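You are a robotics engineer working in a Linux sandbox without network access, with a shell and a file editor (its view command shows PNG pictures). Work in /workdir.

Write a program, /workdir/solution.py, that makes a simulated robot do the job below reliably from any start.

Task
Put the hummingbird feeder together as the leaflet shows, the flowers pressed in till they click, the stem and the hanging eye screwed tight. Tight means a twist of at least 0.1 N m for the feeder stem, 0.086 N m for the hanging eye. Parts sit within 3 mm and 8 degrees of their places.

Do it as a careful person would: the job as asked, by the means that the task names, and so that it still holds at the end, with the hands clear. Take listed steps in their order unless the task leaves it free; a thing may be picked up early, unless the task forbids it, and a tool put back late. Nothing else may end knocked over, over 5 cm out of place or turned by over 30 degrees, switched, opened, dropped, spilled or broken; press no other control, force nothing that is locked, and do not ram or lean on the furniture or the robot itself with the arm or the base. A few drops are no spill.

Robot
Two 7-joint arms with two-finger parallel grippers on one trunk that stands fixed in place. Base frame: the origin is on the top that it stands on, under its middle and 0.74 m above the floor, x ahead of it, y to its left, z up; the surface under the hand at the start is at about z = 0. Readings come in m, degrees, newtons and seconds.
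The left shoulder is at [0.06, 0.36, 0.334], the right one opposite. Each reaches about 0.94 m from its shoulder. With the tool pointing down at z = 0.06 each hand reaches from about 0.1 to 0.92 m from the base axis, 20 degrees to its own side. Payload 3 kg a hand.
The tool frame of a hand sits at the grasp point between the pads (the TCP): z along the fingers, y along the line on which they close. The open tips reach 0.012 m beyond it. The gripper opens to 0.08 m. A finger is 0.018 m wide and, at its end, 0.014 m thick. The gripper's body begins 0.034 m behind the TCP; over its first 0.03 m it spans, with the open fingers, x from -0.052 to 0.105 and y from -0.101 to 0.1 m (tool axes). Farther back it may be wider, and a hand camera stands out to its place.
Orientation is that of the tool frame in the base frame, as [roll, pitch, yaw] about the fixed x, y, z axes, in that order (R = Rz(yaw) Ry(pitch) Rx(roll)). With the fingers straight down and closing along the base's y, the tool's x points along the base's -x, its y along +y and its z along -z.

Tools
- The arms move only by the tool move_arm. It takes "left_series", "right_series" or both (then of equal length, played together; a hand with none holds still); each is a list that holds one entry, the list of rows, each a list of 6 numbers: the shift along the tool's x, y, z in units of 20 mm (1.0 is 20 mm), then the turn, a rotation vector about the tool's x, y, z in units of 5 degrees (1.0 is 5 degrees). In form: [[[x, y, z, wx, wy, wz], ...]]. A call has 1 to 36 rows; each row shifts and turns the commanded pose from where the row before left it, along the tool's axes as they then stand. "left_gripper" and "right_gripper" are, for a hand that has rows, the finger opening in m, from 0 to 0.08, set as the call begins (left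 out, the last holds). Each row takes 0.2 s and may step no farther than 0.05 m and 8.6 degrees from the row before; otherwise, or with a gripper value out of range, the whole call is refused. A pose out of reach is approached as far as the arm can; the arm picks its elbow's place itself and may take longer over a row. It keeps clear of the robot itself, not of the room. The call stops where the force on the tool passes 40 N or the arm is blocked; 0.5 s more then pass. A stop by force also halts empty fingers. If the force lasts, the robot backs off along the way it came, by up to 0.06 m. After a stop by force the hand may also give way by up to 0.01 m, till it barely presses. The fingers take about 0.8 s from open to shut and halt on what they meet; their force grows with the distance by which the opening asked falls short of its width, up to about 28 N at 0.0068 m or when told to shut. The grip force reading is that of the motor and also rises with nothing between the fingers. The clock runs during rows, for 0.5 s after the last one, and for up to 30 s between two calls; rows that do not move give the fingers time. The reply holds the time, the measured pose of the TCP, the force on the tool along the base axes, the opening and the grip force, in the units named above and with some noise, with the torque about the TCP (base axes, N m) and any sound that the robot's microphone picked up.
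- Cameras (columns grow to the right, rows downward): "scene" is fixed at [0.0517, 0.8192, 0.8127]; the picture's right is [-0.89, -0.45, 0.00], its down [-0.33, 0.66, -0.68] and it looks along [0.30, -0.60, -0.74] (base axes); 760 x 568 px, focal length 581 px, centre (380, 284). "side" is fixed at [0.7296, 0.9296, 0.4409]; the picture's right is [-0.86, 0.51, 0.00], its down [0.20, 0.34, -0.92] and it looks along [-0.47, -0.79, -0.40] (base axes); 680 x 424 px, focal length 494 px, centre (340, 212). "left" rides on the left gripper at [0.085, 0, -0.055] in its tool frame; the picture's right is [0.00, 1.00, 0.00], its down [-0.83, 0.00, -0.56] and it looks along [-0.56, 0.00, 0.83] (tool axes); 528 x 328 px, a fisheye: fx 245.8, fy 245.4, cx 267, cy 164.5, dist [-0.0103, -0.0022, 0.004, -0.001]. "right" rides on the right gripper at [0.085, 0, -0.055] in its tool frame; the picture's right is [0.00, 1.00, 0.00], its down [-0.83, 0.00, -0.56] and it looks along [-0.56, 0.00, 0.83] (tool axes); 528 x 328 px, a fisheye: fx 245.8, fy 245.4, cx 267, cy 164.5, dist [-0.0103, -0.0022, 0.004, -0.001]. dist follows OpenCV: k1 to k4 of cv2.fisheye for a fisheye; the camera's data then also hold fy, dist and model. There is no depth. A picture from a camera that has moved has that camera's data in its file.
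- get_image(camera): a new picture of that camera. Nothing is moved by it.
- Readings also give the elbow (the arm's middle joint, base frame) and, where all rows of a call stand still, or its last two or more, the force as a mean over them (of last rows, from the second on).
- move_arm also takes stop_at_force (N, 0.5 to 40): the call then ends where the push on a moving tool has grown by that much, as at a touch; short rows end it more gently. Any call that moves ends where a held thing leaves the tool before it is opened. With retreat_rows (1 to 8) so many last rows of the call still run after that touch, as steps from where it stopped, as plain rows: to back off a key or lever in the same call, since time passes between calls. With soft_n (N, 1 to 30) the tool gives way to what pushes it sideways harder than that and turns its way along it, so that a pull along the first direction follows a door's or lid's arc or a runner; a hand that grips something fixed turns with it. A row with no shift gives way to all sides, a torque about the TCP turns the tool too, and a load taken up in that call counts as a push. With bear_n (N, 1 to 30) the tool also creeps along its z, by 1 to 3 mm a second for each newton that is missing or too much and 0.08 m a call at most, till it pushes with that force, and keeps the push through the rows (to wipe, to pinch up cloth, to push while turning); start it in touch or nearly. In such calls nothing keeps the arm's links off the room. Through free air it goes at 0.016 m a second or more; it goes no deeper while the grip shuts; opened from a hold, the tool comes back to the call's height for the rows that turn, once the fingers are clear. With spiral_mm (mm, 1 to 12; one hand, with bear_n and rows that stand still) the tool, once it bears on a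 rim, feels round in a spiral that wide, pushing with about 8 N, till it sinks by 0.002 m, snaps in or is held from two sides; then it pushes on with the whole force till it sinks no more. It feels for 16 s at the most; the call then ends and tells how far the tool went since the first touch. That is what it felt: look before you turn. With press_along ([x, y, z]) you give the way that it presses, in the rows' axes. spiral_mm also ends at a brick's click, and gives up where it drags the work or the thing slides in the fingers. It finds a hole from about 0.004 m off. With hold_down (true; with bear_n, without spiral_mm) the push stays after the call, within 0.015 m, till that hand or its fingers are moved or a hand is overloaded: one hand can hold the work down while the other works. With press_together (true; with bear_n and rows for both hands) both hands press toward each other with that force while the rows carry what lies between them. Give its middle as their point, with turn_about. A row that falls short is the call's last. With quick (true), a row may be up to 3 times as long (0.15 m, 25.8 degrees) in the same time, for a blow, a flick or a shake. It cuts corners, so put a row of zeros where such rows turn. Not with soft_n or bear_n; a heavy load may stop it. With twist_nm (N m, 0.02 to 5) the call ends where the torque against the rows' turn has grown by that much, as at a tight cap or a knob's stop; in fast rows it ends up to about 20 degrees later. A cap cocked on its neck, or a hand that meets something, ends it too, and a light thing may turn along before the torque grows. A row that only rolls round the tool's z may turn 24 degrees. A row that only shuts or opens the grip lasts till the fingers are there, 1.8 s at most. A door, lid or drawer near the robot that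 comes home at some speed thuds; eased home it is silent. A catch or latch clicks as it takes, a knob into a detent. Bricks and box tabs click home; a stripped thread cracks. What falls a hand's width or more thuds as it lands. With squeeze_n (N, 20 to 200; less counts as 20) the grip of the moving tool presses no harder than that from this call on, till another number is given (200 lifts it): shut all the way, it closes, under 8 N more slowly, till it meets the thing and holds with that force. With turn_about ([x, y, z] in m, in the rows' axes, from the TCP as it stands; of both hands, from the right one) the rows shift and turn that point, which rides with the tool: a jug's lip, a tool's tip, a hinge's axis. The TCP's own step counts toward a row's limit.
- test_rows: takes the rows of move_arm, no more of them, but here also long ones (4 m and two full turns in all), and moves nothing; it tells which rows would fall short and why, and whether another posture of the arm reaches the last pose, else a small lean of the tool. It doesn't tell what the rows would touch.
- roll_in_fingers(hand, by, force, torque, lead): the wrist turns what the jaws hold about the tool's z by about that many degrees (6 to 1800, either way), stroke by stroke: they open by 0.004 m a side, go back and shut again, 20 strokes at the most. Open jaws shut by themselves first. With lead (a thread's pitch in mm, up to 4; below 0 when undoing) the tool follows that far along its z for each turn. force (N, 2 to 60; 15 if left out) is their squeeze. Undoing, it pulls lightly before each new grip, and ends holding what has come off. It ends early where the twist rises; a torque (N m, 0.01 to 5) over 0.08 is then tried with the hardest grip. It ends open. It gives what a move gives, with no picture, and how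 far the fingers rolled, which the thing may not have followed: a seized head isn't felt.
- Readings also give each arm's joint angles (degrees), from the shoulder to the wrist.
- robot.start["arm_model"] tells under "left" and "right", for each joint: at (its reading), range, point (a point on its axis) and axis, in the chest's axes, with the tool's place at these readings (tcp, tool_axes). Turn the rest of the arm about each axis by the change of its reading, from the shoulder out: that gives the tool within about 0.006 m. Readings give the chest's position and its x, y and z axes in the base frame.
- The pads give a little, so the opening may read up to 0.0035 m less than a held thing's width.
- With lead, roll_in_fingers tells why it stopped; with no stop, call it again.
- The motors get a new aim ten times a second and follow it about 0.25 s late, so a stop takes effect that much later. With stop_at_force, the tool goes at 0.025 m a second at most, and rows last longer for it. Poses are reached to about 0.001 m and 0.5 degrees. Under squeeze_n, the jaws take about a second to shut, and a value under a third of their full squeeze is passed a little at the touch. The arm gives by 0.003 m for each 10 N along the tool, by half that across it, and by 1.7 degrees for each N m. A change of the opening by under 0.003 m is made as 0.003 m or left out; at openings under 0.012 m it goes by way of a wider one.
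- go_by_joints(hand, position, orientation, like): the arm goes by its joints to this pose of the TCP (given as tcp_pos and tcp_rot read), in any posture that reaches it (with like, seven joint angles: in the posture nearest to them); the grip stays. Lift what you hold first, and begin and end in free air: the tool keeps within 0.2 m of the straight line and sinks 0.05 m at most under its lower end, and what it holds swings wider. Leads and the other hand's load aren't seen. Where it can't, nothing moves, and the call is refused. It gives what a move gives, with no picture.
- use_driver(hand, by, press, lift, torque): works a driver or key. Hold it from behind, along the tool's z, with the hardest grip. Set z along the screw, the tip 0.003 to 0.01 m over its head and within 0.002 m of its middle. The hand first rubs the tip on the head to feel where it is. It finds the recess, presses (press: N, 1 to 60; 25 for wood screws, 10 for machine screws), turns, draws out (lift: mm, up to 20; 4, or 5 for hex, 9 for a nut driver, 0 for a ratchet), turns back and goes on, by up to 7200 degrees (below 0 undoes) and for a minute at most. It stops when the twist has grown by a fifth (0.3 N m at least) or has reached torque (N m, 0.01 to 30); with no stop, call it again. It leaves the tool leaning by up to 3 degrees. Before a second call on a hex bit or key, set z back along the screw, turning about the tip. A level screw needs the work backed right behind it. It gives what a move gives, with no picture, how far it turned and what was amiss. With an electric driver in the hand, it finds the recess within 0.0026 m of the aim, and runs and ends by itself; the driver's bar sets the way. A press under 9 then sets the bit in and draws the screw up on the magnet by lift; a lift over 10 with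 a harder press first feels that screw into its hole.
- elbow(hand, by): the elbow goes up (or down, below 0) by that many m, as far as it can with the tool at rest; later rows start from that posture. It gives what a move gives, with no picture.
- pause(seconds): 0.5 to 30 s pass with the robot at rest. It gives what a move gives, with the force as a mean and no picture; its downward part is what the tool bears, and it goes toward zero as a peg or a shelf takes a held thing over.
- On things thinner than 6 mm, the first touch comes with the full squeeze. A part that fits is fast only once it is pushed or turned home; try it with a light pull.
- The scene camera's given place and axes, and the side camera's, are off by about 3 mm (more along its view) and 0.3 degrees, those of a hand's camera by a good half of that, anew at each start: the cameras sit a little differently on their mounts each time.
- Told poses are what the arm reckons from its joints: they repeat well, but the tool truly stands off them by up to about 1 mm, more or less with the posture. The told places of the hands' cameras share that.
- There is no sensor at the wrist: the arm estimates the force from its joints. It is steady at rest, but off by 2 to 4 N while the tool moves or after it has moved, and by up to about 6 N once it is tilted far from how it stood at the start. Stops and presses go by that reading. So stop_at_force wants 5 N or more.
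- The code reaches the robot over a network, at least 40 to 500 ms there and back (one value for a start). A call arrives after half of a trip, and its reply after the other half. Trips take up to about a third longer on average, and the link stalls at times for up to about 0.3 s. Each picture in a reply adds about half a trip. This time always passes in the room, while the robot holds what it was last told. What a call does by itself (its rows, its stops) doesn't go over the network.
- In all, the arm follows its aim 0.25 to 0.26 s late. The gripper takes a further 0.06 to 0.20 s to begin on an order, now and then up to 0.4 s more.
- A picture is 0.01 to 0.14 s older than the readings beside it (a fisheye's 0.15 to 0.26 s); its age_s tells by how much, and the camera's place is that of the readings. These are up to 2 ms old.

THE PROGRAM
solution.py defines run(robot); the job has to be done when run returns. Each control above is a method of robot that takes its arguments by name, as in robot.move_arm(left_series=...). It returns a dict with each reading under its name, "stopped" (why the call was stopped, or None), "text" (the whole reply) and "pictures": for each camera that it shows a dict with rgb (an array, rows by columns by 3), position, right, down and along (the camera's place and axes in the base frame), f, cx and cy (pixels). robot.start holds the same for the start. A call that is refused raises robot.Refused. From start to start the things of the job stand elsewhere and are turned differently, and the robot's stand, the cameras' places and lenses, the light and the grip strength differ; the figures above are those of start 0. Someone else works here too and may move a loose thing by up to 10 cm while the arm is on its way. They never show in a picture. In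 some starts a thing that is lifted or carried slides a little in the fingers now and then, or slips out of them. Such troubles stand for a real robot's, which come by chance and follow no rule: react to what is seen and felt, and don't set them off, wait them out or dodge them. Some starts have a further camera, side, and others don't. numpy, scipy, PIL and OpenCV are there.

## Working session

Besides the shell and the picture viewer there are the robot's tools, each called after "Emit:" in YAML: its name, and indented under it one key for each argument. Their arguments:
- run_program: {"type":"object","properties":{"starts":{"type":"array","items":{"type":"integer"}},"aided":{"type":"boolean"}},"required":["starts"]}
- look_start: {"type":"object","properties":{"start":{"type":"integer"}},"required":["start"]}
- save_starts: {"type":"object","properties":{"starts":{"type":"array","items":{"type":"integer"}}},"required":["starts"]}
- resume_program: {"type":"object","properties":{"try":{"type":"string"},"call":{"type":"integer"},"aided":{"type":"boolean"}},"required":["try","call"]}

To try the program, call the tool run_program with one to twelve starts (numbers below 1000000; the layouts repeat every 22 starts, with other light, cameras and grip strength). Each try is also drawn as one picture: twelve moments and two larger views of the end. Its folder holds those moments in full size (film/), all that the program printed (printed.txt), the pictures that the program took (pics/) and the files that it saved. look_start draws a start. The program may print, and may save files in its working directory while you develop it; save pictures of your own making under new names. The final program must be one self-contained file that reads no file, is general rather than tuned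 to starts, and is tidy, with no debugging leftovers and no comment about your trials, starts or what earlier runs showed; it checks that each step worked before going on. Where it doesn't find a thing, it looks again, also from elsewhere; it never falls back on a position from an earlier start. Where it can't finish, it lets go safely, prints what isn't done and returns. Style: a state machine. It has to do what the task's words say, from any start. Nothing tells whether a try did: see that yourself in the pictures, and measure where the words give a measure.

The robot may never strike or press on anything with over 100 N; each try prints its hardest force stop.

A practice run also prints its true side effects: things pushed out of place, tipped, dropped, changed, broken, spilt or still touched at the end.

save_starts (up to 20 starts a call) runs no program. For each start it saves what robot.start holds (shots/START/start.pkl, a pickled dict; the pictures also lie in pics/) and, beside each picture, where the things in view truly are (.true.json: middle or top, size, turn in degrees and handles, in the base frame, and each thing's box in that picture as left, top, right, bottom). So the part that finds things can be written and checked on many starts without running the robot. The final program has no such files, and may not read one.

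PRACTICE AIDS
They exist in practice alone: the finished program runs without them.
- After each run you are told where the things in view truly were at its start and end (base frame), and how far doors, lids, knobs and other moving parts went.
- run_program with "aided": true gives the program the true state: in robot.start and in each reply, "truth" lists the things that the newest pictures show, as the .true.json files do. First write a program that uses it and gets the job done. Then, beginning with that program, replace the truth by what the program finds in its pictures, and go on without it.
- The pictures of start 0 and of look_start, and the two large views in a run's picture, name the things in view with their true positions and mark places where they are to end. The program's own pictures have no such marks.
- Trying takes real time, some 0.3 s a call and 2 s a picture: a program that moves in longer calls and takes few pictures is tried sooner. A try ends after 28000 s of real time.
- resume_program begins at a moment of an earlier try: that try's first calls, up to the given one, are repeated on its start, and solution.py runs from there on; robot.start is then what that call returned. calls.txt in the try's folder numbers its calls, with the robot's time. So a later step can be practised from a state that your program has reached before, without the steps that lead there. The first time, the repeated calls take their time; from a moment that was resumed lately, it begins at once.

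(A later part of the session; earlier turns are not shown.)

Emit:
run_program:
  starts: [446,454,476,474,462,472,467,468,465,463,459,460]
  aided: false

```text
start 446: the program ran to its end; ended at 1442 s after 988 calls; force stops 0; side effects: none; picture: runs/052_start446/film.png
truly, at the start (base frame, m): feeder basin middle [0.292, 0.135, 0.032], turned 106.0 degrees; feeder cover middle [0.475, 0.651, 0.011], turned 29.0 degrees; perch middle [0.491, 0.127, 0.009], turned 127.0 degrees; perch middle [0.528, -0.177, 0.009], turned -3.0 degrees; perch middle [0.097, -0.208, 0.009], turned 57.0 degrees; perch middle [0.369, -0.29, 0.025], turned 78.0 degrees; rain guard middle [0.385, 0.403, 0.024], turned -69.0 degrees; bead middle [0.689, 0.419, 0.009], turned 174.0 degrees; ant moat middle [0.21, 0.561, 0.015], turned 123.0 degrees; feeding flower middle [0.177, -0.191, 0.012], turned 57.0 degrees; feeding flower middle [0.212, -0.077, 0.012], turned 99.0 degrees; feeding flower middle [0.166, -0.074, 0.012], turned 86.0 degrees; feeding flower middle [0.217, -0.117, 0.012], turned -42.0 degrees; feeder stem middle [0.408, -0.118, 0.081], turned -90.0 degrees; hanging eye middle [0.493, 0.273, 0.012], turned 70.0 degrees; leaflet middle [0.657, 0.072, 0.133], turned -87.0 degrees
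truly, at the end (base frame, m): feeder basin middle [0.297, 0.15, 0.032], turned 106.0 degrees; feeder cover middle [0.297, 0.15, 0.045], turned -74.0 degrees; perch middle [0.197, 0.121, 0.028], turned -164.0 degrees; perch middle [0.397, 0.179, 0.028], turned 16.0 degrees; perch middle [0.326, 0.05, 0.028], turned -74.0 degrees; perch middle [0.268, 0.249, 0.028], turned 107.0 degrees; rain guard middle [0.296, 0.15, 0.126], turned -139.0 degrees; ant moat middle [0.296, 0.15, 0.183], turned 9.0 degrees; feeding flower middle [0.283, 0.201, 0.044], turned 56.0 degrees; feeding flower middle [0.348, 0.164, 0.044], turned -155.0 degrees; feeding flower middle [0.312, 0.099, 0.044], turned 137.0 degrees; feeding flower middle [0.246, 0.135, 0.044], turned -93.0 degrees; feeder stem middle [0.297, 0.15, 0.131], turned 30.0 degrees; hanging eye middle [0.297, 0.15, 0.218], turned -173.0 degrees
seated 14 t 1442 cpu 164 [] 0

start 454: the program ran to its end; ended at 1728 s after 1081 calls; force stops 0; side effects: none; picture: runs/052_start454/film.png
truly, at the start (base frame, m): feeder basin middle [0.449, -0.106, 0.032], turned -2.0 degrees; feeder cover middle [0.169, 0.123, 0.011], turned -14.0 degrees; perch middle [0.185, -0.057, 0.009], turned -11.0 degrees; perch middle [0.112, -0.176, 0.009], turned 100.0 degrees; perch middle [0.294, -0.296, 0.009], turned 20.0 degrees; perch middle [0.394, -0.601, 0.014], turned 138.0 degrees; rain guard middle [0.54, 0.192, 0.024], turned 11.0 degrees; bead middle [0.406, 0.063, 0.009], turned 27.0 degrees; ant moat middle [0.376, 0.15, 0.015], turned -111.0 degrees; feeding flower middle [0.282, -0.176, 0.012], turned 141.0 degrees; feeding flower middle [0.234, -0.573, 0.012], turned 156.0 degrees; feeding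 flower middle [0.581, -0.534, 0.012], turned -130.0 degrees; feeding flower middle [0.383, -0.254, 0.012], turned -37.0 degrees; feeder stem middle [0.531, -0.376, 0.081], turned -90.0 degrees; hanging eye middle [0.191, 0.32, 0.012], turned 0.0 degrees; leaflet middle [0.677, -0.126, 0.133], turned -91.0 degrees
truly, at the end (base frame, m): feeder basin middle [0.449, -0.125, 0.032], turned -1.0 degrees; feeder cover middle [0.449, -0.125, 0.045], turned -2.0 degrees; perch middle [0.452, -0.021, 0.028], turned 89.0 degrees; perch middle [0.346, -0.122, 0.028], turned 179.0 degrees; perch middle [0.553, -0.127, 0.028], turned -1.0 degrees; perch middle [0.446, -0.228, 0.028], turned -91.0 degrees; rain guard middle [0.45, -0.125, 0.126], turned -51.0 degrees; bead middle [0.45, -0.125, 0.159], turned -39.0 degrees; ant moat middle [0.45, -0.125, 0.183], turned -162.0 degrees; feeding flower middle [0.448, -0.178, 0.044], turned 180.0 degrees; feeding flower middle [0.396, -0.124, 0.044], turned -111.0 degrees; feeding flower middle [0.45, -0.072, 0.044], turned -102.0 degrees; feeding flower middle [0.502, -0.127, 0.044], turned 8.0 degrees; feeder stem middle [0.449, -0.125, 0.131], turned 74.0 degrees; hanging eye middle [0.449, -0.125, 0.218], turned -180.0 degrees; drying block middle [0.459, -0.413, 0.013], turned -90.0 degrees
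seated 14 t 1728 cpu 175 [] 0

start 476: the program ran to its end; ended at 1501 s after 1039 calls; force stops 0; side effects: none; picture: runs/052_start476/film.png
truly, at the start (base frame, m): feeder basin middle [0.449, -0.106, 0.032], turned -2.0 degrees; feeder cover middle [0.169, 0.123, 0.011], turned -14.0 degrees; perch middle [0.185, -0.057, 0.009], turned -11.0 degrees; perch middle [0.112, -0.176, 0.009], turned 100.0 degrees; perch middle [0.294, -0.296, 0.009], turned 20.0 degrees; perch middle [0.394, -0.601, 0.014], turned 138.0 degrees; rain guard middle [0.54, 0.192, 0.024], turned 11.0 degrees; bead middle [0.406, 0.063, 0.009], turned 27.0 degrees; ant moat middle [0.376, 0.15, 0.015], turned -111.0 degrees; feeding flower middle [0.282, -0.176, 0.012], turned 141.0 degrees; feeding flower middle [0.234, -0.573, 0.012], turned 156.0 degrees; feeding flower middle [0.581, -0.534, 0.012], turned -130.0 degrees; feeding flower middle [0.383, -0.254, 0.012], turned -37.0 degrees; feeder stem middle [0.531, -0.376, 0.081], turned -90.0 degrees; hanging eye middle [0.191, 0.32, 0.012], turned 0.0 degrees; leaflet middle [0.677, -0.126, 0.133], turned -91.0 degrees
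truly, at the end (base frame, m): feeder basin middle [0.439, -0.123, 0.032], turned -2.0 degrees; feeder cover middle [0.439, -0.123, 0.045], turned -1.0 degrees; perch middle [0.435, -0.227, 0.028], turned -92.0 degrees; perch middle [0.443, -0.02, 0.028], turned 88.0 degrees; perch middle [0.543, -0.127, 0.028], turned -2.0 degrees; perch middle [0.336, -0.119, 0.028], turned 178.0 degrees; rain guard middle [0.44, -0.124, 0.126], turned -68.0 degrees; bead middle [0.44, -0.123, 0.159], turned -43.0 degrees; ant moat middle [0.439, -0.124, 0.183], turned 151.0 degrees; feeding flower middle [0.492, -0.124, 0.044], turned 130.0 degrees; feeding flower middle [0.386, -0.122, 0.044], turned -111.0 degrees; feeding flower middle [0.44, -0.07, 0.044], turned -61.0 degrees; feeding flower middle [0.438, -0.176, 0.044], turned -2.0 degrees; feeder stem middle [0.439, -0.123, 0.131], turned 34.0 degrees; hanging eye middle [0.439, -0.123, 0.218], turned 179.0 degrees; drying block middle [0.459, -0.413, 0.013], turned -90.0 degrees
seated 14 t 1501 cpu 172 [] 0

start 474: the program ran to its end; ended at 1781 s after 1255 calls; force stops 0; side effects: none; picture: runs/052_start474/film.png
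truly, at the start (base frame, m): feeder basin middle [0.353, -0.25, 0.032], turned -2.0 degrees; feeder cover middle [0.213, -0.01, 0.011], turned 29.0 degrees; perch middle [0.466, -0.508, 0.014], turned 101.0 degrees; perch middle [0.295, -0.709, 0.009], turned -135.0 degrees; perch middle [0.119, -0.461, 0.009], turned 75.0 degrees; perch middle [0.185, -0.377, 0.009], turned -54.0 degrees; rain guard middle [0.448, 0.003, 0.024], turned -87.0 degrees; bead middle [0.471, 0.235, 0.009], turned 145.0 degrees; ant moat middle [0.31, 0.169, 0.015], turned -127.0 degrees; feeding flower middle [0.361, -0.112, 0.012], turned -118.0 degrees; feeding flower middle [0.502, -0.465, 0.012], turned 73.0 degrees; feeding flower middle [0.223, -0.545, 0.014], turned -122.0 degrees; feeding flower middle [0.172, -0.636, 0.012], turned -114.0 degrees; feeder stem middle [0.408, -0.468, 0.081], turned -90.0 degrees; hanging eye middle [0.422, 0.177, 0.012], turned -166.0 degrees; leaflet middle [0.657, -0.205, 0.133], turned -89.0 degrees
truly, at the end (base frame, m): feeder basin middle [0.357, -0.266, 0.032], turned -2.0 degrees; feeder cover middle [0.357, -0.267, 0.045], turned 88.0 degrees; perch middle [0.254, -0.262, 0.028], turned 178.0 degrees; perch middle [0.362, -0.163, 0.028], turned 88.0 degrees; perch middle [0.353, -0.37, 0.028], turned -92.0 degrees; perch middle [0.461, -0.271, 0.028], turned -2.0 degrees; rain guard middle [0.358, -0.267, 0.126], turned -152.0 degrees; bead middle [0.357, -0.267, 0.159], turned 44.0 degrees; ant moat middle [0.357, -0.267, 0.183], turned 128.0 degrees; feeding flower middle [0.41, -0.269, 0.044], turned -150.0 degrees; feeding flower middle [0.359, -0.214, 0.044], turned 77.0 degrees; feeding flower middle [0.355, -0.319,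 0.044], turned -144.0 degrees; feeding flower middle [0.304, -0.264, 0.044], turned -32.0 degrees; feeder stem middle [0.357, -0.266, 0.131], turned 77.0 degrees; hanging eye middle [0.357, -0.266, 0.218], turned 166.0 degrees; drying block middle [0.335, -0.506, 0.013], turned -90.0 degrees
seated 14 t 1781 cpu 215 ['245 choose: no perch is to be seen', '332 inspect: the perch cannot be made out'] 2

start 462: the program ran to its end; ended at 2081 s after 1216 calls; force stops 0; side effects: none; picture: runs/052_start462/film.png
truly, at the start (base frame, m): feeder basin middle [0.214, 0.117, 0.032], turned -170.0 degrees; feeder cover middle [0.22, 0.371, 0.011], turned -176.0 degrees; perch middle [0.338, -0.113, 0.026], turned -90.0 degrees; perch middle [0.484, -0.134, 0.009], turned -71.0 degrees; perch middle [0.408, -0.378, 0.009], turned -153.0 degrees; perch middle [0.342, -0.37, 0.014], turned 53.0 degrees; rain guard middle [0.411, 0.348, 0.024], turned -76.0 degrees; bead middle [0.464, 0.543, 0.009], turned 73.0 degrees; ant moat middle [0.287, 0.542, 0.015], turned -139.0 degrees; feeding flower middle [0.447, 0.06, 0.012], turned 130.0 degrees; feeding flower middle [0.176, -0.184, 0.012], turned 155.0 degrees; feeding flower middle [0.169, -0.317, 0.012], turned -168.0 degrees; feeding flower middle [0.424, -0.007, 0.012], turned -10.0 degrees; feeder stem middle [0.408, -0.168, 0.081], turned -90.0 degrees; hanging eye middle [0.567, 0.463, 0.012], turned 135.0 degrees; leaflet middle [0.631, 0.031, 0.133], turned -91.0 degrees
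truly, at the end (base frame, m): feeder basin middle [0.22, 0.142, 0.032], turned -170.0 degrees; feeder cover middle [0.221, 0.143, 0.045], turned 100.0 degrees; perch middle [0.239, 0.04, 0.028], turned -80.0 degrees; perch middle [0.118, 0.124, 0.028], turned -170.0 degrees; perch middle [0.202, 0.244, 0.028], turned 100.0 degrees; perch middle [0.322, 0.16, 0.028], turned 10.0 degrees; rain guard middle [0.22, 0.142, 0.126], turned -118.0 degrees; bead middle [0.22, 0.142, 0.159], turned -22.0 degrees; ant moat middle [0.22, 0.142, 0.183], turned 136.0 degrees; feeding flower middle [0.23, 0.091, 0.044], turned 171.0 degrees; feeding flower middle [0.168, 0.134, 0.044], turned 100.0 degrees; feeding flower middle [0.211, 0.195, 0.044], turned 131.0 degrees; feeding flower middle [0.273, 0.152, 0.044], turned 20.0 degrees; feeder stem middle [0.22, 0.142, 0.131], turned -22.0 degrees; hanging eye middle [0.22, 0.142, 0.218], turned -142.0 degrees
seated 14 t 2081 cpu 236 ['87 fetch: the fingers missed the perch'] 1

start 472: the program ran to its end; ended at 1891 s after 1343 calls; force stops 0; side effects: none; picture: runs/052_start472/film.png
truly, at the start (base frame, m): feeder basin middle [0.256, -0.116, 0.032], turned 174.0 degrees; feeder cover middle [0.164, 0.112, 0.011], turned 93.0 degrees; perch middle [0.251, -0.555, 0.009], turned -168.0 degrees; perch middle [0.529, -0.189, 0.009], turned -46.0 degrees; perch middle [0.204, -0.637, 0.009], turned -169.0 degrees; perch middle [0.194, -0.465, 0.009], turned -138.0 degrees; rain guard middle [0.542, 0.147, 0.024], turned 90.0 degrees; bead middle [0.408, 0.236, 0.009], turned -109.0 degrees; ant moat middle [0.247, 0.384, 0.015], turned -131.0 degrees; feeding flower middle [0.52, -0.109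, 0.012], turned 62.0 degrees; feeding flower middle [0.431, -0.101, 0.012], turned 51.0 degrees; feeding flower middle [0.194, -0.368, 0.012], turned 60.0 degrees; feeding flower middle [0.265, -0.266, 0.012], turned 76.0 degrees; feeder stem middle [0.446, -0.37, 0.081], turned -96.0 degrees; hanging eye middle [0.47, 0.002, 0.012], turned -123.0 degrees; leaflet middle [0.67, -0.246, 0.133], turned -90.0 degrees
truly, at the end (base frame, m): feeder basin middle [0.257, -0.133, 0.032], turned 173.0 degrees; feeder cover middle [0.258, -0.133, 0.045], turned 83.0 degrees; perch middle [0.27, -0.03, 0.028], turned 83.0 degrees; perch middle [0.155, -0.121, 0.028], turned 173.0 degrees; perch middle [0.246, -0.236, 0.028], turned -93.0 degrees; perch middle [0.36, -0.145, 0.028], turned -7.0 degrees; rain guard middle [0.257, -0.133, 0.126], turned 130.0 degrees; bead middle [0.258, -0.133, 0.159], turned 154.0 degrees; ant moat middle [0.258, -0.133, 0.183], turned 119.0 degrees; feeding flower middle [0.205, -0.127, 0.044], turned 10.0 degrees; feeding flower middle [0.264, -0.081, 0.044], turned 15.0 degrees; feeding flower middle [0.251, -0.186, 0.044], turned 35.0 degrees; feeding flower middle [0.31, -0.14, 0.044], turned 25.0 degrees; feeder stem middle [0.257, -0.133, 0.131], turned 88.0 degrees; hanging eye middle [0.257, -0.133, 0.218], turned 159.0 degrees; drying block middle [0.369, -0.399, 0.013], turned -96.0 degrees
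seated 14 t 1891 cpu 237 ['154 fetch: the fingers met something at the perch', '193 fetch: the fingers met something at the perch', '299 inspect: the perch cannot be made out', '1073 inspect: the ant moat cannot be made out'] 4

start 467: the program ran to its end; ended at 1459 s after 1086 calls; force stops 0; side effects: none; picture: runs/052_start467/film.png
truly, at the start (base frame, m): feeder basin middle [0.354, 0.107, 0.032], turned -174.0 degrees; feeder cover middle [0.292, 0.314, 0.011], turned 91.0 degrees; perch middle [0.338, -0.113, 0.026], turned -90.0 degrees; perch middle [0.501, -0.105, 0.009], turned -59.0 degrees; perch middle [0.417, -0.056, 0.021], turned -42.0 degrees; perch middle [0.24, -0.367, 0.009], turned -29.0 degrees; rain guard middle [0.486, 0.324, 0.024], turned -95.0 degrees; bead middle [0.513, 0.18, 0.009], turned -173.0 degrees; ant moat middle [0.533, 0.511, 0.015], turned 17.0 degrees; feeding flower middle [0.199, -0.212, 0.012], turned 119.0 degrees; feeding flower middle [0.316, -0.385, 0.012], turned 34.0 degrees; feeding flower middle [0.484, -0.203, 0.012], turned -74.0 degrees; feeding flower middle [0.217, -0.045, 0.012], turned 38.0 degrees; feeder stem middle [0.408, -0.168, 0.081], turned -90.0 degrees; hanging eye middle [0.218, 0.427, 0.012], turned -153.0 degrees; leaflet middle [0.66, 0.017, 0.133], turned -87.0 degrees
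truly, at the end (base frame, m): feeder basin middle [0.364, 0.124, 0.032], turned -174.0 degrees; feeder cover middle [0.364, 0.124, 0.045], turned 96.0 degrees; perch middle [0.376, 0.021, 0.028], turned -84.0 degrees; perch middle [0.261, 0.112, 0.028], turned -174.0 degrees; perch middle [0.467, 0.135, 0.028], turned 6.0 degrees; perch middle [0.353, 0.227, 0.028], turned 96.0 degrees; rain guard middle [0.365, 0.124, 0.126], turned 176.0 degrees; bead middle [0.365, 0.124, 0.159], turned -67.0 degrees; ant moat middle [0.364, 0.124, 0.183], turned -50.0 degrees; feeding flower middle [0.311, 0.119, 0.044], turned -163.0 degrees; feeding flower middle [0.359, 0.177, 0.044], turned 47.0 degrees; feeding flower middle [0.417, 0.13, 0.044], turned -43.0 degrees; feeding flower middle [0.37, 0.071, 0.044], turned 67.0 degrees; feeder stem middle [0.364, 0.124, 0.131], turned 23.0 degrees; hanging eye middle [0.364, 0.124, 0.218], turned -177.0 degrees
seated 14 t 1459 cpu 181 [] 0

start 468: the program ran to its end; ended at 1608 s after 1023 calls; force stops 0; side effects: none; picture: runs/052_start468/film.png
truly, at the start (base frame, m): feeder basin middle [0.292, 0.135, 0.032], turned 106.0 degrees; feeder cover middle [0.475, 0.651, 0.011], turned 29.0 degrees; perch middle [0.491, 0.127, 0.009], turned 127.0 degrees; perch middle [0.528, -0.177, 0.009], turned -3.0 degrees; perch middle [0.097, -0.208, 0.009], turned 57.0 degrees; perch middle [0.369, -0.29, 0.025], turned 78.0 degrees; rain guard middle [0.385, 0.403, 0.024], turned -69.0 degrees; bead middle [0.689, 0.419, 0.009], turned 174.0 degrees; ant moat middle [0.21, 0.561, 0.015], turned 123.0 degrees; feeding flower middle [0.177, -0.191, 0.012], turned 57.0 degrees; feeding flower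 middle [0.212, -0.077, 0.012], turned 99.0 degrees; feeding flower middle [0.166, -0.074, 0.012], turned 86.0 degrees; feeding flower middle [0.217, -0.117, 0.012], turned -42.0 degrees; feeder stem middle [0.408, -0.118, 0.081], turned -90.0 degrees; hanging eye middle [0.493, 0.273, 0.012], turned 70.0 degrees; leaflet middle [0.657, 0.072, 0.133], turned -87.0 degrees
truly, at the end (base frame, m): feeder basin middle [0.304, 0.139, 0.032], turned 98.0 degrees; feeder cover middle [0.304, 0.139, 0.045], turned -80.0 degrees; perch middle [0.201, 0.125, 0.028], turned -172.0 degrees; perch middle [0.406, 0.154, 0.028], turned 8.0 degrees; perch middle [0.318, 0.037, 0.028], turned -82.0 degrees; perch middle [0.289, 0.242, 0.028], turned 98.0 degrees; rain guard middle [0.304, 0.139, 0.126], turned -110.0 degrees; bead middle [0.304, 0.139, 0.159], turned 28.0 degrees; ant moat middle [0.304, 0.139, 0.183], turned 9.0 degrees; feeding flower middle [0.294, 0.192, 0.044], turned 29.0 degrees; feeding flower middle [0.313, 0.087, 0.044], turned 128.0 degrees; feeding flower middle [0.356, 0.149, 0.044], turned 121.0 degrees; feeding flower middle [0.252, 0.13, 0.044], turned 100.0 degrees; feeder stem middle [0.304, 0.139, 0.131], turned 26.0 degrees; hanging eye middle [0.304, 0.139, 0.218], turned -163.0 degrees
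seated 14 t 1608 cpu 164 [] 0

start 465: the program ran to its end; ended at 1363 s after 1013 calls; force stops 0; side effects: none; picture: runs/052_start465/film.png
truly, at the start (base frame, m): feeder basin middle [0.329, 0.118, 0.032], turned 5.0 degrees; feeder cover middle [0.311, 0.381, 0.011], turned -158.0 degrees; perch middle [0.498, 0.114, 0.009], turned 7.0 degrees; perch middle [0.316, -0.401, 0.009], turned -80.0 degrees; perch middle [0.118, -0.16, 0.009], turned -86.0 degrees; perch middle [0.402, -0.345, 0.014], turned 152.0 degrees; rain guard middle [0.557, 0.44, 0.024], turned -86.0 degrees; bead middle [0.303, 0.633, 0.009], turned -153.0 degrees; ant moat middle [0.409, 0.634, 0.015], turned 91.0 degrees; feeding flower middle [0.466, -0.039, 0.014], turned 21.0 degrees; feeding flower middle [0.342, -0.325, 0.012], turned -81.0 degrees; feeding flower middle [0.472, -0.109, 0.012], turned 159.0 degrees; feeding flower middle [0.232, -0.255, 0.012], turned -46.0 degrees; feeder stem middle [0.425, -0.114, 0.081], turned -91.0 degrees; hanging eye middle [0.505, 0.563, 0.012], turned -30.0 degrees; leaflet middle [0.674, 0.11, 0.133], turned -90.0 degrees
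truly, at the end (base frame, m): feeder basin middle [0.334, 0.125, 0.032], turned 5.0 degrees; feeder cover middle [0.334, 0.125, 0.045], turned -175.0 degrees; perch middle [0.343, 0.022, 0.028], turned -85.0 degrees; perch middle [0.325, 0.229, 0.028], turned 95.0 degrees; perch middle [0.231, 0.116, 0.028], turned -175.0 degrees; perch middle [0.437, 0.134, 0.028], turned 5.0 degrees; rain guard middle [0.333, 0.125, 0.126], turned 152.0 degrees; bead middle [0.334, 0.126, 0.159], turned 116.0 degrees; ant moat middle [0.333, 0.126, 0.183], turned 8.0 degrees; feeding flower middle [0.387, 0.129, 0.044], turned 155.0 degrees; feeding flower middle [0.33, 0.178, 0.044], turned -63.0 degrees; feeding flower middle [0.339, 0.072, 0.044], turned -114.0 degrees; feeding flower middle [0.282, 0.12, 0.044], turned -117.0 degrees; feeder stem middle [0.334, 0.125, 0.131], turned 20.0 degrees; hanging eye middle [0.334, 0.125, 0.218], turned -158.0 degrees
seated 14 t 1363 cpu 145 [] 0

start 463: the program ran to its end; ended at 1694 s after 1133 calls; force stops 0; side effects: none; picture: runs/052_start463/film.png
truly, at the start (base frame, m): feeder basin middle [0.218, 0.169, 0.032], turned 160.0 degrees; feeder cover middle [0.262, 0.422, 0.011], turned -103.0 degrees; perch middle [0.136, -0.143, 0.009], turned 68.0 degrees; perch middle [0.415, 0.073, 0.009], turned -25.0 degrees; perch middle [0.529, -0.064, 0.009], turned -34.0 degrees; perch middle [0.474, -0.225, 0.009], turned -43.0 degrees; rain guard middle [0.46, 0.408, 0.024], turned -94.0 degrees; bead middle [0.63, 0.6, 0.009], turned -91.0 degrees; ant moat middle [0.261, 0.612, 0.015], turned 23.0 degrees; feeding flower middle [0.477, 0.18, 0.012], turned 70.0 degrees; feeding flower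 middle [0.332, 0.002, 0.012], turned 172.0 degrees; feeding flower middle [0.167, -0.036, 0.012], turned -15.0 degrees; feeding flower middle [0.188, -0.291, 0.012], turned -136.0 degrees; feeder stem middle [0.408, -0.118, 0.081], turned -90.0 degrees; hanging eye middle [0.452, 0.529, 0.012], turned -127.0 degrees; leaflet middle [0.667, 0.103, 0.133], turned -93.0 degrees
truly, at the end (base frame, m): feeder basin middle [0.245, 0.151, 0.032], turned 160.0 degrees; feeder cover middle [0.245, 0.151, 0.045], turned -21.0 degrees; perch middle [0.209, 0.053, 0.028], turned -110.0 degrees; perch middle [0.343, 0.115, 0.028], turned -20.0 degrees; perch middle [0.148, 0.187, 0.028], turned 160.0 degrees; perch middle [0.281, 0.248, 0.028], turned 70.0 degrees; rain guard middle [0.245, 0.151, 0.126], turned -152.0 degrees; bead middle [0.245, 0.151, 0.159], turned -76.0 degrees; ant moat middle [0.246, 0.151, 0.183], turned -79.0 degrees; feeding flower middle [0.264, 0.2, 0.044], turned 78.0 degrees; feeding flower middle [0.227, 0.101, 0.044], turned 161.0 degrees; feeding flower middle [0.295, 0.132, 0.044], turned -11.0 degrees; feeding flower middle [0.196, 0.169, 0.044], turned -171.0 degrees; feeder stem middle [0.245, 0.151, 0.131], turned 31.0 degrees; hanging eye middle [0.245, 0.151, 0.218], turned -156.0 degrees
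seated 14 t 1693 cpu 176 ['236 align: the perch has left the fingers', '735 inspect: the rain guard cannot be made out'] 2

start 459: the program ran to its end; ended at 1705 s after 1132 calls; force stops 0; side effects: none; picture: runs/052_start459/film.png
truly, at the start (base frame, m): feeder basin middle [0.347, 0.038, 0.032], turned -89.0 degrees; feeder cover middle [0.289, 0.337, 0.011], turned -75.0 degrees; perch middle [0.096, -0.198, 0.009], turned 180.0 degrees; perch middle [0.419, -0.442, 0.009], turned -64.0 degrees; perch middle [0.115, -0.078, 0.009], turned -56.0 degrees; perch middle [0.186, -0.437, 0.009], turned -159.0 degrees; rain guard middle [0.51, 0.316, 0.024], turned -100.0 degrees; bead middle [0.386, 0.208, 0.009], turned -16.0 degrees; ant moat middle [0.312, 0.485, 0.015], turned -74.0 degrees; feeding flower middle [0.473, -0.238, 0.012], turned -118.0 degrees; feeding flower middle [0.54, -0.064, 0.012], turned -48.0 degrees; feeding flower middle [0.456, -0.135, 0.012], turned -77.0 degrees; feeding flower middle [0.196, -0.261, 0.012], turned 25.0 degrees; feeder stem middle [0.406, -0.205, 0.081], turned -90.0 degrees; hanging eye middle [0.388, 0.483, 0.012], turned -72.0 degrees; drying block middle [0.332, -0.242, 0.013], turned -90.0 degrees
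truly, at the end (base frame, m): feeder basin middle [0.356, 0.032, 0.032], turned -107.0 degrees; feeder cover middle [0.356, 0.031, 0.045], turned -18.0 degrees; perch middle [0.455, 0.001, 0.028], turned -17.0 degrees; perch middle [0.257, 0.062, 0.028], turned 163.0 degrees; perch middle [0.386, 0.131, 0.028], turned 73.0 degrees; perch middle [0.325, -0.067, 0.028], turned -107.0 degrees; rain guard middle [0.356, 0.031, 0.126], turned 176.0 degrees; bead middle [0.355, 0.031, 0.159], turned -18.0 degrees; ant moat middle [0.356, 0.031, 0.183], turned -142.0 degrees; feeding flower middle [0.406, 0.015, 0.044], turned -107.0 degrees; feeding flower middle [0.372, 0.082, 0.044], turned -58.0 degrees; feeding flower middle [0.305, 0.047, 0.044], turned 152.0 degrees; feeding flower middle [0.34, -0.019, 0.044], turned 121.0 degrees; feeder stem middle [0.356, 0.032, 0.131], turned 128.0 degrees; hanging eye middle [0.356, 0.032, 0.218], turned 179.0 degrees
seated 14 t 1705 cpu 198 ['727 inspect: the rain guard cannot be made out'] 1

start 460: the program ran to its end; ended at 3588 s after 2185 calls; force stops 1, the hardest at 41 N; side effects: hb eye on the floor; picture: runs/052_start460/film.png
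truly, at the start (base frame, m): feeder basin middle [0.17, 0.174, 0.032], turned 84.0 degrees; feeder cover middle [0.335, 0.43, 0.011], turned -3.0 degrees; perch middle [0.18, -0.158, 0.009], turned -134.0 degrees; perch middle [0.362, -0.083, 0.026], turned -90.0 degrees; perch middle [0.512, 0.001, 0.009], turned -62.0 degrees; perch middle [0.135, -0.222, 0.009], turned 55.0 degrees; rain guard middle [0.446, 0.196, 0.024], turned 14.0 degrees; bead middle [0.499, 0.498, 0.009], turned -133.0 degrees; ant moat middle [0.452, 0.602, 0.015], turned -139.0 degrees; feeding flower middle [0.294, -0.303, 0.012], turned 54.0 degrees; feeding flower middle [0.427, 0.048, 0.012], turned -53.0 degrees; feeding flower middle [0.176, -0.004, 0.012], turned 37.0 degrees; feeding flower middle [0.474, -0.131, 0.012], turned 156.0 degrees; feeder stem middle [0.432, -0.07, 0.081], turned -90.0 degrees; hanging eye middle [0.469, 0.722, 0.012], turned -33.0 degrees; leaflet middle [0.661, 0.137, 0.133], turned -94.0 degrees
truly, at the end (base frame, m): feeder basin middle [0.228, 0.174, 0.032], turned 84.0 degrees; feeder cover middle [0.228, 0.174, 0.045], turned 84.0 degrees; perch middle [0.217, 0.07, 0.028], turned -96.0 degrees; perch middle [0.331, 0.163, 0.028], turned -6.0 degrees; perch middle [0.125, 0.184, 0.028], turned 174.0 degrees; perch middle [0.238, 0.277, 0.028], turned 84.0 degrees; rain guard middle [0.228, 0.174, 0.126], turned 56.0 degrees; bead middle [0.228, 0.173, 0.159], turned 172.0 degrees; ant moat middle [0.228, 0.173, 0.183], turned 98.0 degrees; feeding flower middle [0.234, 0.226, 0.044], turned 172.0 degrees; feeding flower middle [0.222, 0.121, 0.044], turned -86.0 degrees; feeding flower middle [0.281, 0.168, 0.044], turned -137.0 degrees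; feeding flower middle [0.175, 0.179, 0.044], turned -74.0 degrees; feeder stem middle [0.228, 0.174, 0.131], turned -43.0 degrees; hanging eye middle [0.714, 0.391, -0.728], turned -118.0 degrees; short herb box middle [0.407, -0.887, 0.086], turned -90.0 degrees
Not done: 1 x hanging eye
The last setback: no hanging eye is to be seen
seated 13 t 3588 cpu 422 ['530 insert: the feeding flower has left the fingers', '999 hand_over: the hanging eye has left the fingers', '1048 choose: no hanging eye is to be seen', '1097 choose: no hanging eye is to be seen', '1146 choose: no hanging eye is to be seen'] 26
```

```bash
cd /workdir; cp -r src tmp/src_052; grep -v "  fit" runs/052_start460/log.txt | awk '$1>=960 && $1<=1010' | cut -c1-220; echo; awk '$1>=975 && $1<=1002' runs/052_start460/moves.txt | cut -c1-240; echo; grep -v "  fit" runs/052_start446/log.txt | grep -i "bead" | cut -c1-200; cat tmp/dry_c.txt | grep -c OK; grep -v "OK" tmp/dry_c.txt | cut -c1-250
```

```text
975 go_by_joints left {} [354.1 224.5 370.1] F [ 0.5 -0.2  0.6] M [-0.23 -0.17  0.08] gap 79.8 0.1  {'stops so far': '1, the hardest at 41 N'}
976 pause  {'seconds': 0.5}  {'stops so far': '1, the hardest at 41 N'}
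978 go_by_joints left {} [254.  123.5 370.8] F [ 0.3  1.8 -0.6] M [-0.21 -0.1   0.21] gap 79.8 0.1  {'stops so far': '1, the hardest at 41 N'}
979 pause  {'seconds': 0.5}  {'stops so far': '1, the hardest at 41 N'}
981 go_by_joints left {} [509.8 337.9 280.7] F [-0.9 -0.8 -0.4] M [-0.03 -0.11 -0.03] gap 79.8 0.1  {'stops so far': '1, the hardest at 41 N'}
982 go_by_joints left {} [510.6 709.5 135.3] F [-0.2 -0.2 -1.3] M [-0.01 -0.03  0.  ] gap 79.8 0.2  {'stops so far': '1, the hardest at 41 N'}
983 pause  {'seconds': 0.5}  {'stops so far': '1, the hardest at 41 N'}
985 go_by_joints left {} [461.2 710.1  81.6] F [0.2 0.9 0.2] M [-0.14  0.05 -0.07] gap 79.8 0.0  {'stops so far': '1, the hardest at 41 N'}
986 pause  {'seconds': 0.5}  {'stops so far': '1, the hardest at 41 N'}
988 go_by_joints left {} [477.4 732.7  85.1] F [-0.1  0.2  0.2] M [ 0.01  0.08 -0.03] gap 79.8 0.1  {'stops so far': '1, the hardest at 41 N'}
989 pause  {'seconds': 0.5}  {'stops so far': '1, the hardest at 41 N'}
991 move_arm left {'left_gripper': 0.04} [476.8 734.   45.2] F [-1.1  1.6  0.3] M [-0.23 -0.12 -0.07] gap 39.5 0.1  {'stops so far': '1, the hardest at 41 N'}
992 move_arm left {'stop_at_force': 10} [476.9 734.1  15.1] F [-1.7  2.2  1.2] M [-0.18 -0.24 -0.09] gap 39.5 0.0  {'stops so far': '1, the hardest at 41 N'}
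993 move_arm left {'squeeze_n': 20, 'left_gripper': 0.0} [477.  734.   15.1] F [-1.6  2.1  1.3] M [-0.18 -0.25 -0.08] gap 23.2 18.5  {'stops so far': '1, the hardest at 41 N'}
994 move_arm left {} [477.2 734.2  22.4] F [-0.2  0.3 -0.7] M [-0.05  0.01  0.01] gap 23.2 18.3  {'stops so far': '1, the hardest at 41 N'}
995 move_arm left {'squeeze_n': 200, 'left_gripper': 0.0} [477.2 734.2  22.2] F [-0.2  0.3 -0.6] M [-0.04  0.02  0.02] gap 23.2 24.7  {'stops so far': '1, the hardest at 41 N'}
996 move_arm left {} [476.4 734.4  85.2] F [ 0.1  1.5 -0.6] M [-0.2  -0.01  0.01] gap 23.2 25.0  {'stops so far': '1, the hardest at 41 N'}
997 pause  {'seconds': 0.5}  {'stops so far': '1, the hardest at 41 N'}
999 go_by_joints left {} [626.  391.7 223.3] F [ 0.1  0.5 -2.2] M [-0.03  0.22 -0.1 ] gap 0.0 19.7 stopped (left hand): the held thing left the tool; the commanded pose  {'heard': 'thud', 'stops so far': '1, the hardest at 41 N', 'stopped (
1000 move_arm left {} [625.7 392.3 223.6] F [ 0.1  0.4 -2. ] M [ 0.02  0.19 -0.08] gap 0.0 19.8  {'heard': 'thud', 'stops so far': '1, the hardest at 41 N'}
1001 move_arm left {'left_gripper': 0.008} [625.7 392.3 223.5] F [ 0.1  0.3 -2. ] M [ 0.03  0.19 -0.08] gap 8.0 0.1  {'stops so far': '1, the hardest at 41 N'}
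1002 move_arm left {'stop_at_force': 15} [617.3 404.1 266.1] F [ 0.2  0.  -1. ] M [ 0.07  0.17 -0.17] gap 8.0 0.0  {'stops so far': '1, the hardest at 41 N'}

[24 32s]   survey [(' cover', 474, 649), (' guard', 384, 401), ('r stem', 407, -119), ('perch', 527, -179), ('perch', 491, 126), ('perch', 97, -209), ('perch', 368, -294), ('flower', 178, -193), ('flo
[689 1023s] INSPECT -> FETCH ('bead', array([0.69, 0.42, 0.01]), 'tilt 0') cpu 2
50
```

```bash
cd /workdir; cat tmp/z_dev.py | cut -c1-260 | head -150
```

```text
# ---- dev harness
import pickle, time, io, base64, zlib, traceback, os
np.set_printoptions(precision=2, suppress=True, linewidth=200)
NAMED = {k: v for k, v in list(globals().items()) if isinstance(v, (Shape, Part))}
for _p in (PERCHES, FLOWERS, COVERS, STEMS, GUARDS, BEADS, MOATS, EYES):
    NAMED.update({f"{_p.name}#{i}": g for i, g in enumerate(_p.grips)})
for _k, _t in (("stemthread", STEM_THREAD), ("eyethread", EYE_THREAD)):
    NAMED.update({f"{_k}#{i}": g for i, g in enumerate(_t.running + _t.firm)})
NAMED.update({f"step{i}": s for i, s in enumerate(STEPS)}); NAMED.update({f"state{s.name}": s for s in State})
CLASSES = {k: v for k, v in list(globals().items()) if isinstance(v, type) and v.__module__ == Job.__module__}
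NAMED.update(CLASSES)
IDS = {id(v): k for k, v in NAMED.items()}
class _P(pickle.Pickler):
    def persistent_id(self, o):
        if DEV.get("robot") is not None and o is DEV["robot"]: return "robot"
        if id(o) in IDS: return IDS[id(o)]
        if isinstance(o, View): return ("view", dict(o.__dict__, rgb=o.rgb.astype(np.uint8), cues={}))
        if isinstance(o, dict) and "pictures" in o and o["pictures"]: return ("dict", {k: v for k, v in o.items() if k != "pictures"})
class _U(pickle.Unpickler):
    def persistent_load(self, k):
        if k == "robot": return DEV.get("robot")
        if isinstance(k, tuple):
            if k[0] == "dict": return k[1]
            v = View.__new__(View); v.__dict__.update(k[1]); v.rgb = v.rgb.astype(np.float32); return v
        return NAMED[k]
def dumps(o): f = io.BytesIO(); _P(f).dump(o); return f.getvalue()
def loads(b): return _U(io.BytesIO(b)).load()
DEV = dict(n=0, t=0, job=None)
def log(*a):
    if DEV.get("robot") is None: return print(*a)
    with open("log.txt", "a") as f: print(f"[{DEV['n']} {DEV['t']:.0f}s]", *a, file=f)
def keep(tag, o):
    if DEV.get("robot") is None: return
    with open("events.pkl", "ab") as f: pickle.dump((DEV["n"], tag, dumps(o)), f)
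_call = Arms.call
def _logged(self, control, **kw):
    try: r = _call(self, control, **kw)
    except Setback as e:
        log("REFUSED", e, kw.get("hand"), self.joints(kw["hand"]) if "hand" in kw else "", np.round(kw.get("like", 0))); raise
    DEV["n"] += 1; DEV["t"] = r.get("t", DEV["t"])
    if r.get("truth"): DEV["truth"] = r["truth"]
    if control == "test_rows" and "fall short" in r["text"]: log("TEST", r["text"][:200])
    if control not in ("get_image", "test_rows"):
        h = kw.get("hand") or next((x for x in HANDS if x + "_series" in kw), None)
        opts = {k: (round(v, 4) if isinstance(v, float) else v) for k, v in kw.items() if k not in ("hand", "position", "orientation", "like") and "series" not in k}
        extra = {k: v for k, v in r.items() if k not in ("t", "text", "pictures", "truth", "stopped") and "joints allow" not in k and not any(k.endswith(e) for e in ("tcp_pos", "tcp_rot", "ft_force", "wrist_torque", "finger_gap", "gripper_force", "joint angles
        with open("moves.txt", "a") as f:
            print(DEV["n"], control, h or "", opts, *((np.array(r[h + "_tcp_pos"]) * 1000, "F", np.array(r[h + "_ft_force"]), "M", np.array(r[h + "_wrist_torque"]), "gap %.1f" % (r[h + "_finger_gap"] * 1000), r[h + "_gripper_force"]) if h else ()), (r["stopped
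        with open("texts.txt", "a") as f: print(DEV["n"], r.get("text"), file=f)
    return r
Arms.call = _logged
_refine = refine
def refine(fits, views, blockers=(), *a, **k):
    r = _refine(fits, views, blockers, *a, **k)
    job = DEV["job"]
    if job and job.state.name in ("ALIGN", "CHECK", "FETCH", "HAND_OVER", "INSERT", "START_THREAD", "SCREW", "RELEASE", "RAKE", "TIGHTEN", "CHECK_SCREW") and fits[0].stiffness[0, 0] != 1 / (8 * MM):
        log("  fit", *(f"| {IDS.get(id(f.shape))} d{f.drift()[:3] * 1000} r{np.degrees(f.drift()[3:])} sup{f.supports} n{f.counts}" for f in fits))
        keep("fit", (fits, views, blockers))
    return r
def _wrap(name):
    inner = getattr(Job, name)
    def method(self):
        keep("state " + name, self); c = time.process_time()
        try:
            nxt = inner(self)
        except Exception as e:
            DEV.setdefault("setbacks", []).append(f"{DEV['n']} {name}: {e}")
            log(name.upper(), "SETBACK", e, "" if isinstance(e, Setback) else traceback.format_exc()); raise
        log(name.upper(), "->", nxt.name, (self.thing.part.name, self.thing.centre.round(3), "tilt %.0f" % angle(self.thing.T[:3, 2], UP)) if name == "inspect" and self.thing else (self.hand if name == "fetch" else ""), "cpu %.0f" % (time.process_time() - c))
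        return nxt
    setattr(Job, name, method)
def instrument():
    for s in State:
        if hasattr(Job, s.name.lower()): _wrap(s.name.lower())
_survey = World.survey
def _survey2(self, views, *a, **k):
    keep("survey", views); r = _survey(self, views, *a, **k)
    log("  survey", [(t.part.name[-6:], *(t.centre[:2] * 1000).round().astype(int).tolist()) for t in self.loose]); return r
World.survey = _survey2
SNAP = None
def run(robot):
    DEV["robot"] = robot; instrument()
    if SNAP:
        DEV["n"] = SNAP[0]; job = loads(zlib.decompress(base64.b64decode(SNAP[1]))); job.arms.readings.update(robot.start)
    else:
        job = Job(robot)
    DEV["job"] = job
    try:
        job.run()
    except Exception:
        log(traceback.format_exc()); print(traceback.format_exc()[-400:])
    keep("state end", job)
    print("seated", len(job.world.seated), "t %.0f" % DEV["t"], "cpu %.0f" % time.process_time(), [x[:70] for x in DEV.get("setbacks", [])[:5]], len(DEV.get("setbacks", [])))

_play = Arms.play
def _play2(self, hand, poses, opening=None, **o):
    ok = _play(self, hand, poses, opening, **o)
    if ok and DEV.get("robot") is not None:
        D = self.tool(hand) @ inv(poses[-1])
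        with open("moves.txt", "a") as f: print("      off aim", (self.tool(hand)[:3, 3] - poses[-1][:3, 3]) * 1000, np.degrees(rotvec(D[:3, :3])), file=f)
    return ok
Arms.play = _play2


def _yaws(self, tag):
    if not (DEV.get("robot") is not None and DEV["robot"].start.get("truth")): return
    keep_ = self.arms.reply, self.arms.resting
    self.arms.call('get_image', camera='scene'); self.arms.reply, self.arms.resting = keep_
    y = {t['name'].split()[-1]: (t['yaw'], t['centre']) for t in DEV['truth'] if t['name'] in ('feeder basin', 'feeder stem', 'hanging eye')}
    s = ['TRUE', tag]
    if 'basin' in y: s += ['basin %.1f' % y['basin'][0], 'off', (np.array(y['basin'][1][:2]) - self.world.basin[:2, 3]) * 1000, 'dyaw %.1f' % wrap(y['basin'][0] - heading(self.world.basin[:, 0]), 90)]
    if 'stem' in y and 'basin' in y: s += ['stem-basin %.1f z %.4f' % (wrap(y['stem'][0] - y['basin'][0]), y['stem'][1][2])]
    if 'eye' in y and 'stem' in y and self.step.part is EYES: s += ['eye-stem %.1f z %.4f' % (wrap(y['eye'][0] - y['stem'][0]), y['eye'][1][2])]
    log(*s)
_stroke = Job.stroke
def _stroke2(self, axis, degrees, push, **o):
    if self.state is State.START_THREAD: _yaws(self, 'engage')
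    r = _stroke(self, axis, degrees, push, **o)
    _yaws(self, 'stroke %.0f/%.0f grip %.0f' % (r, degrees, self.arms.readings[self.hand + '_gripper_force'])); return r
Job.stroke = _stroke2
```

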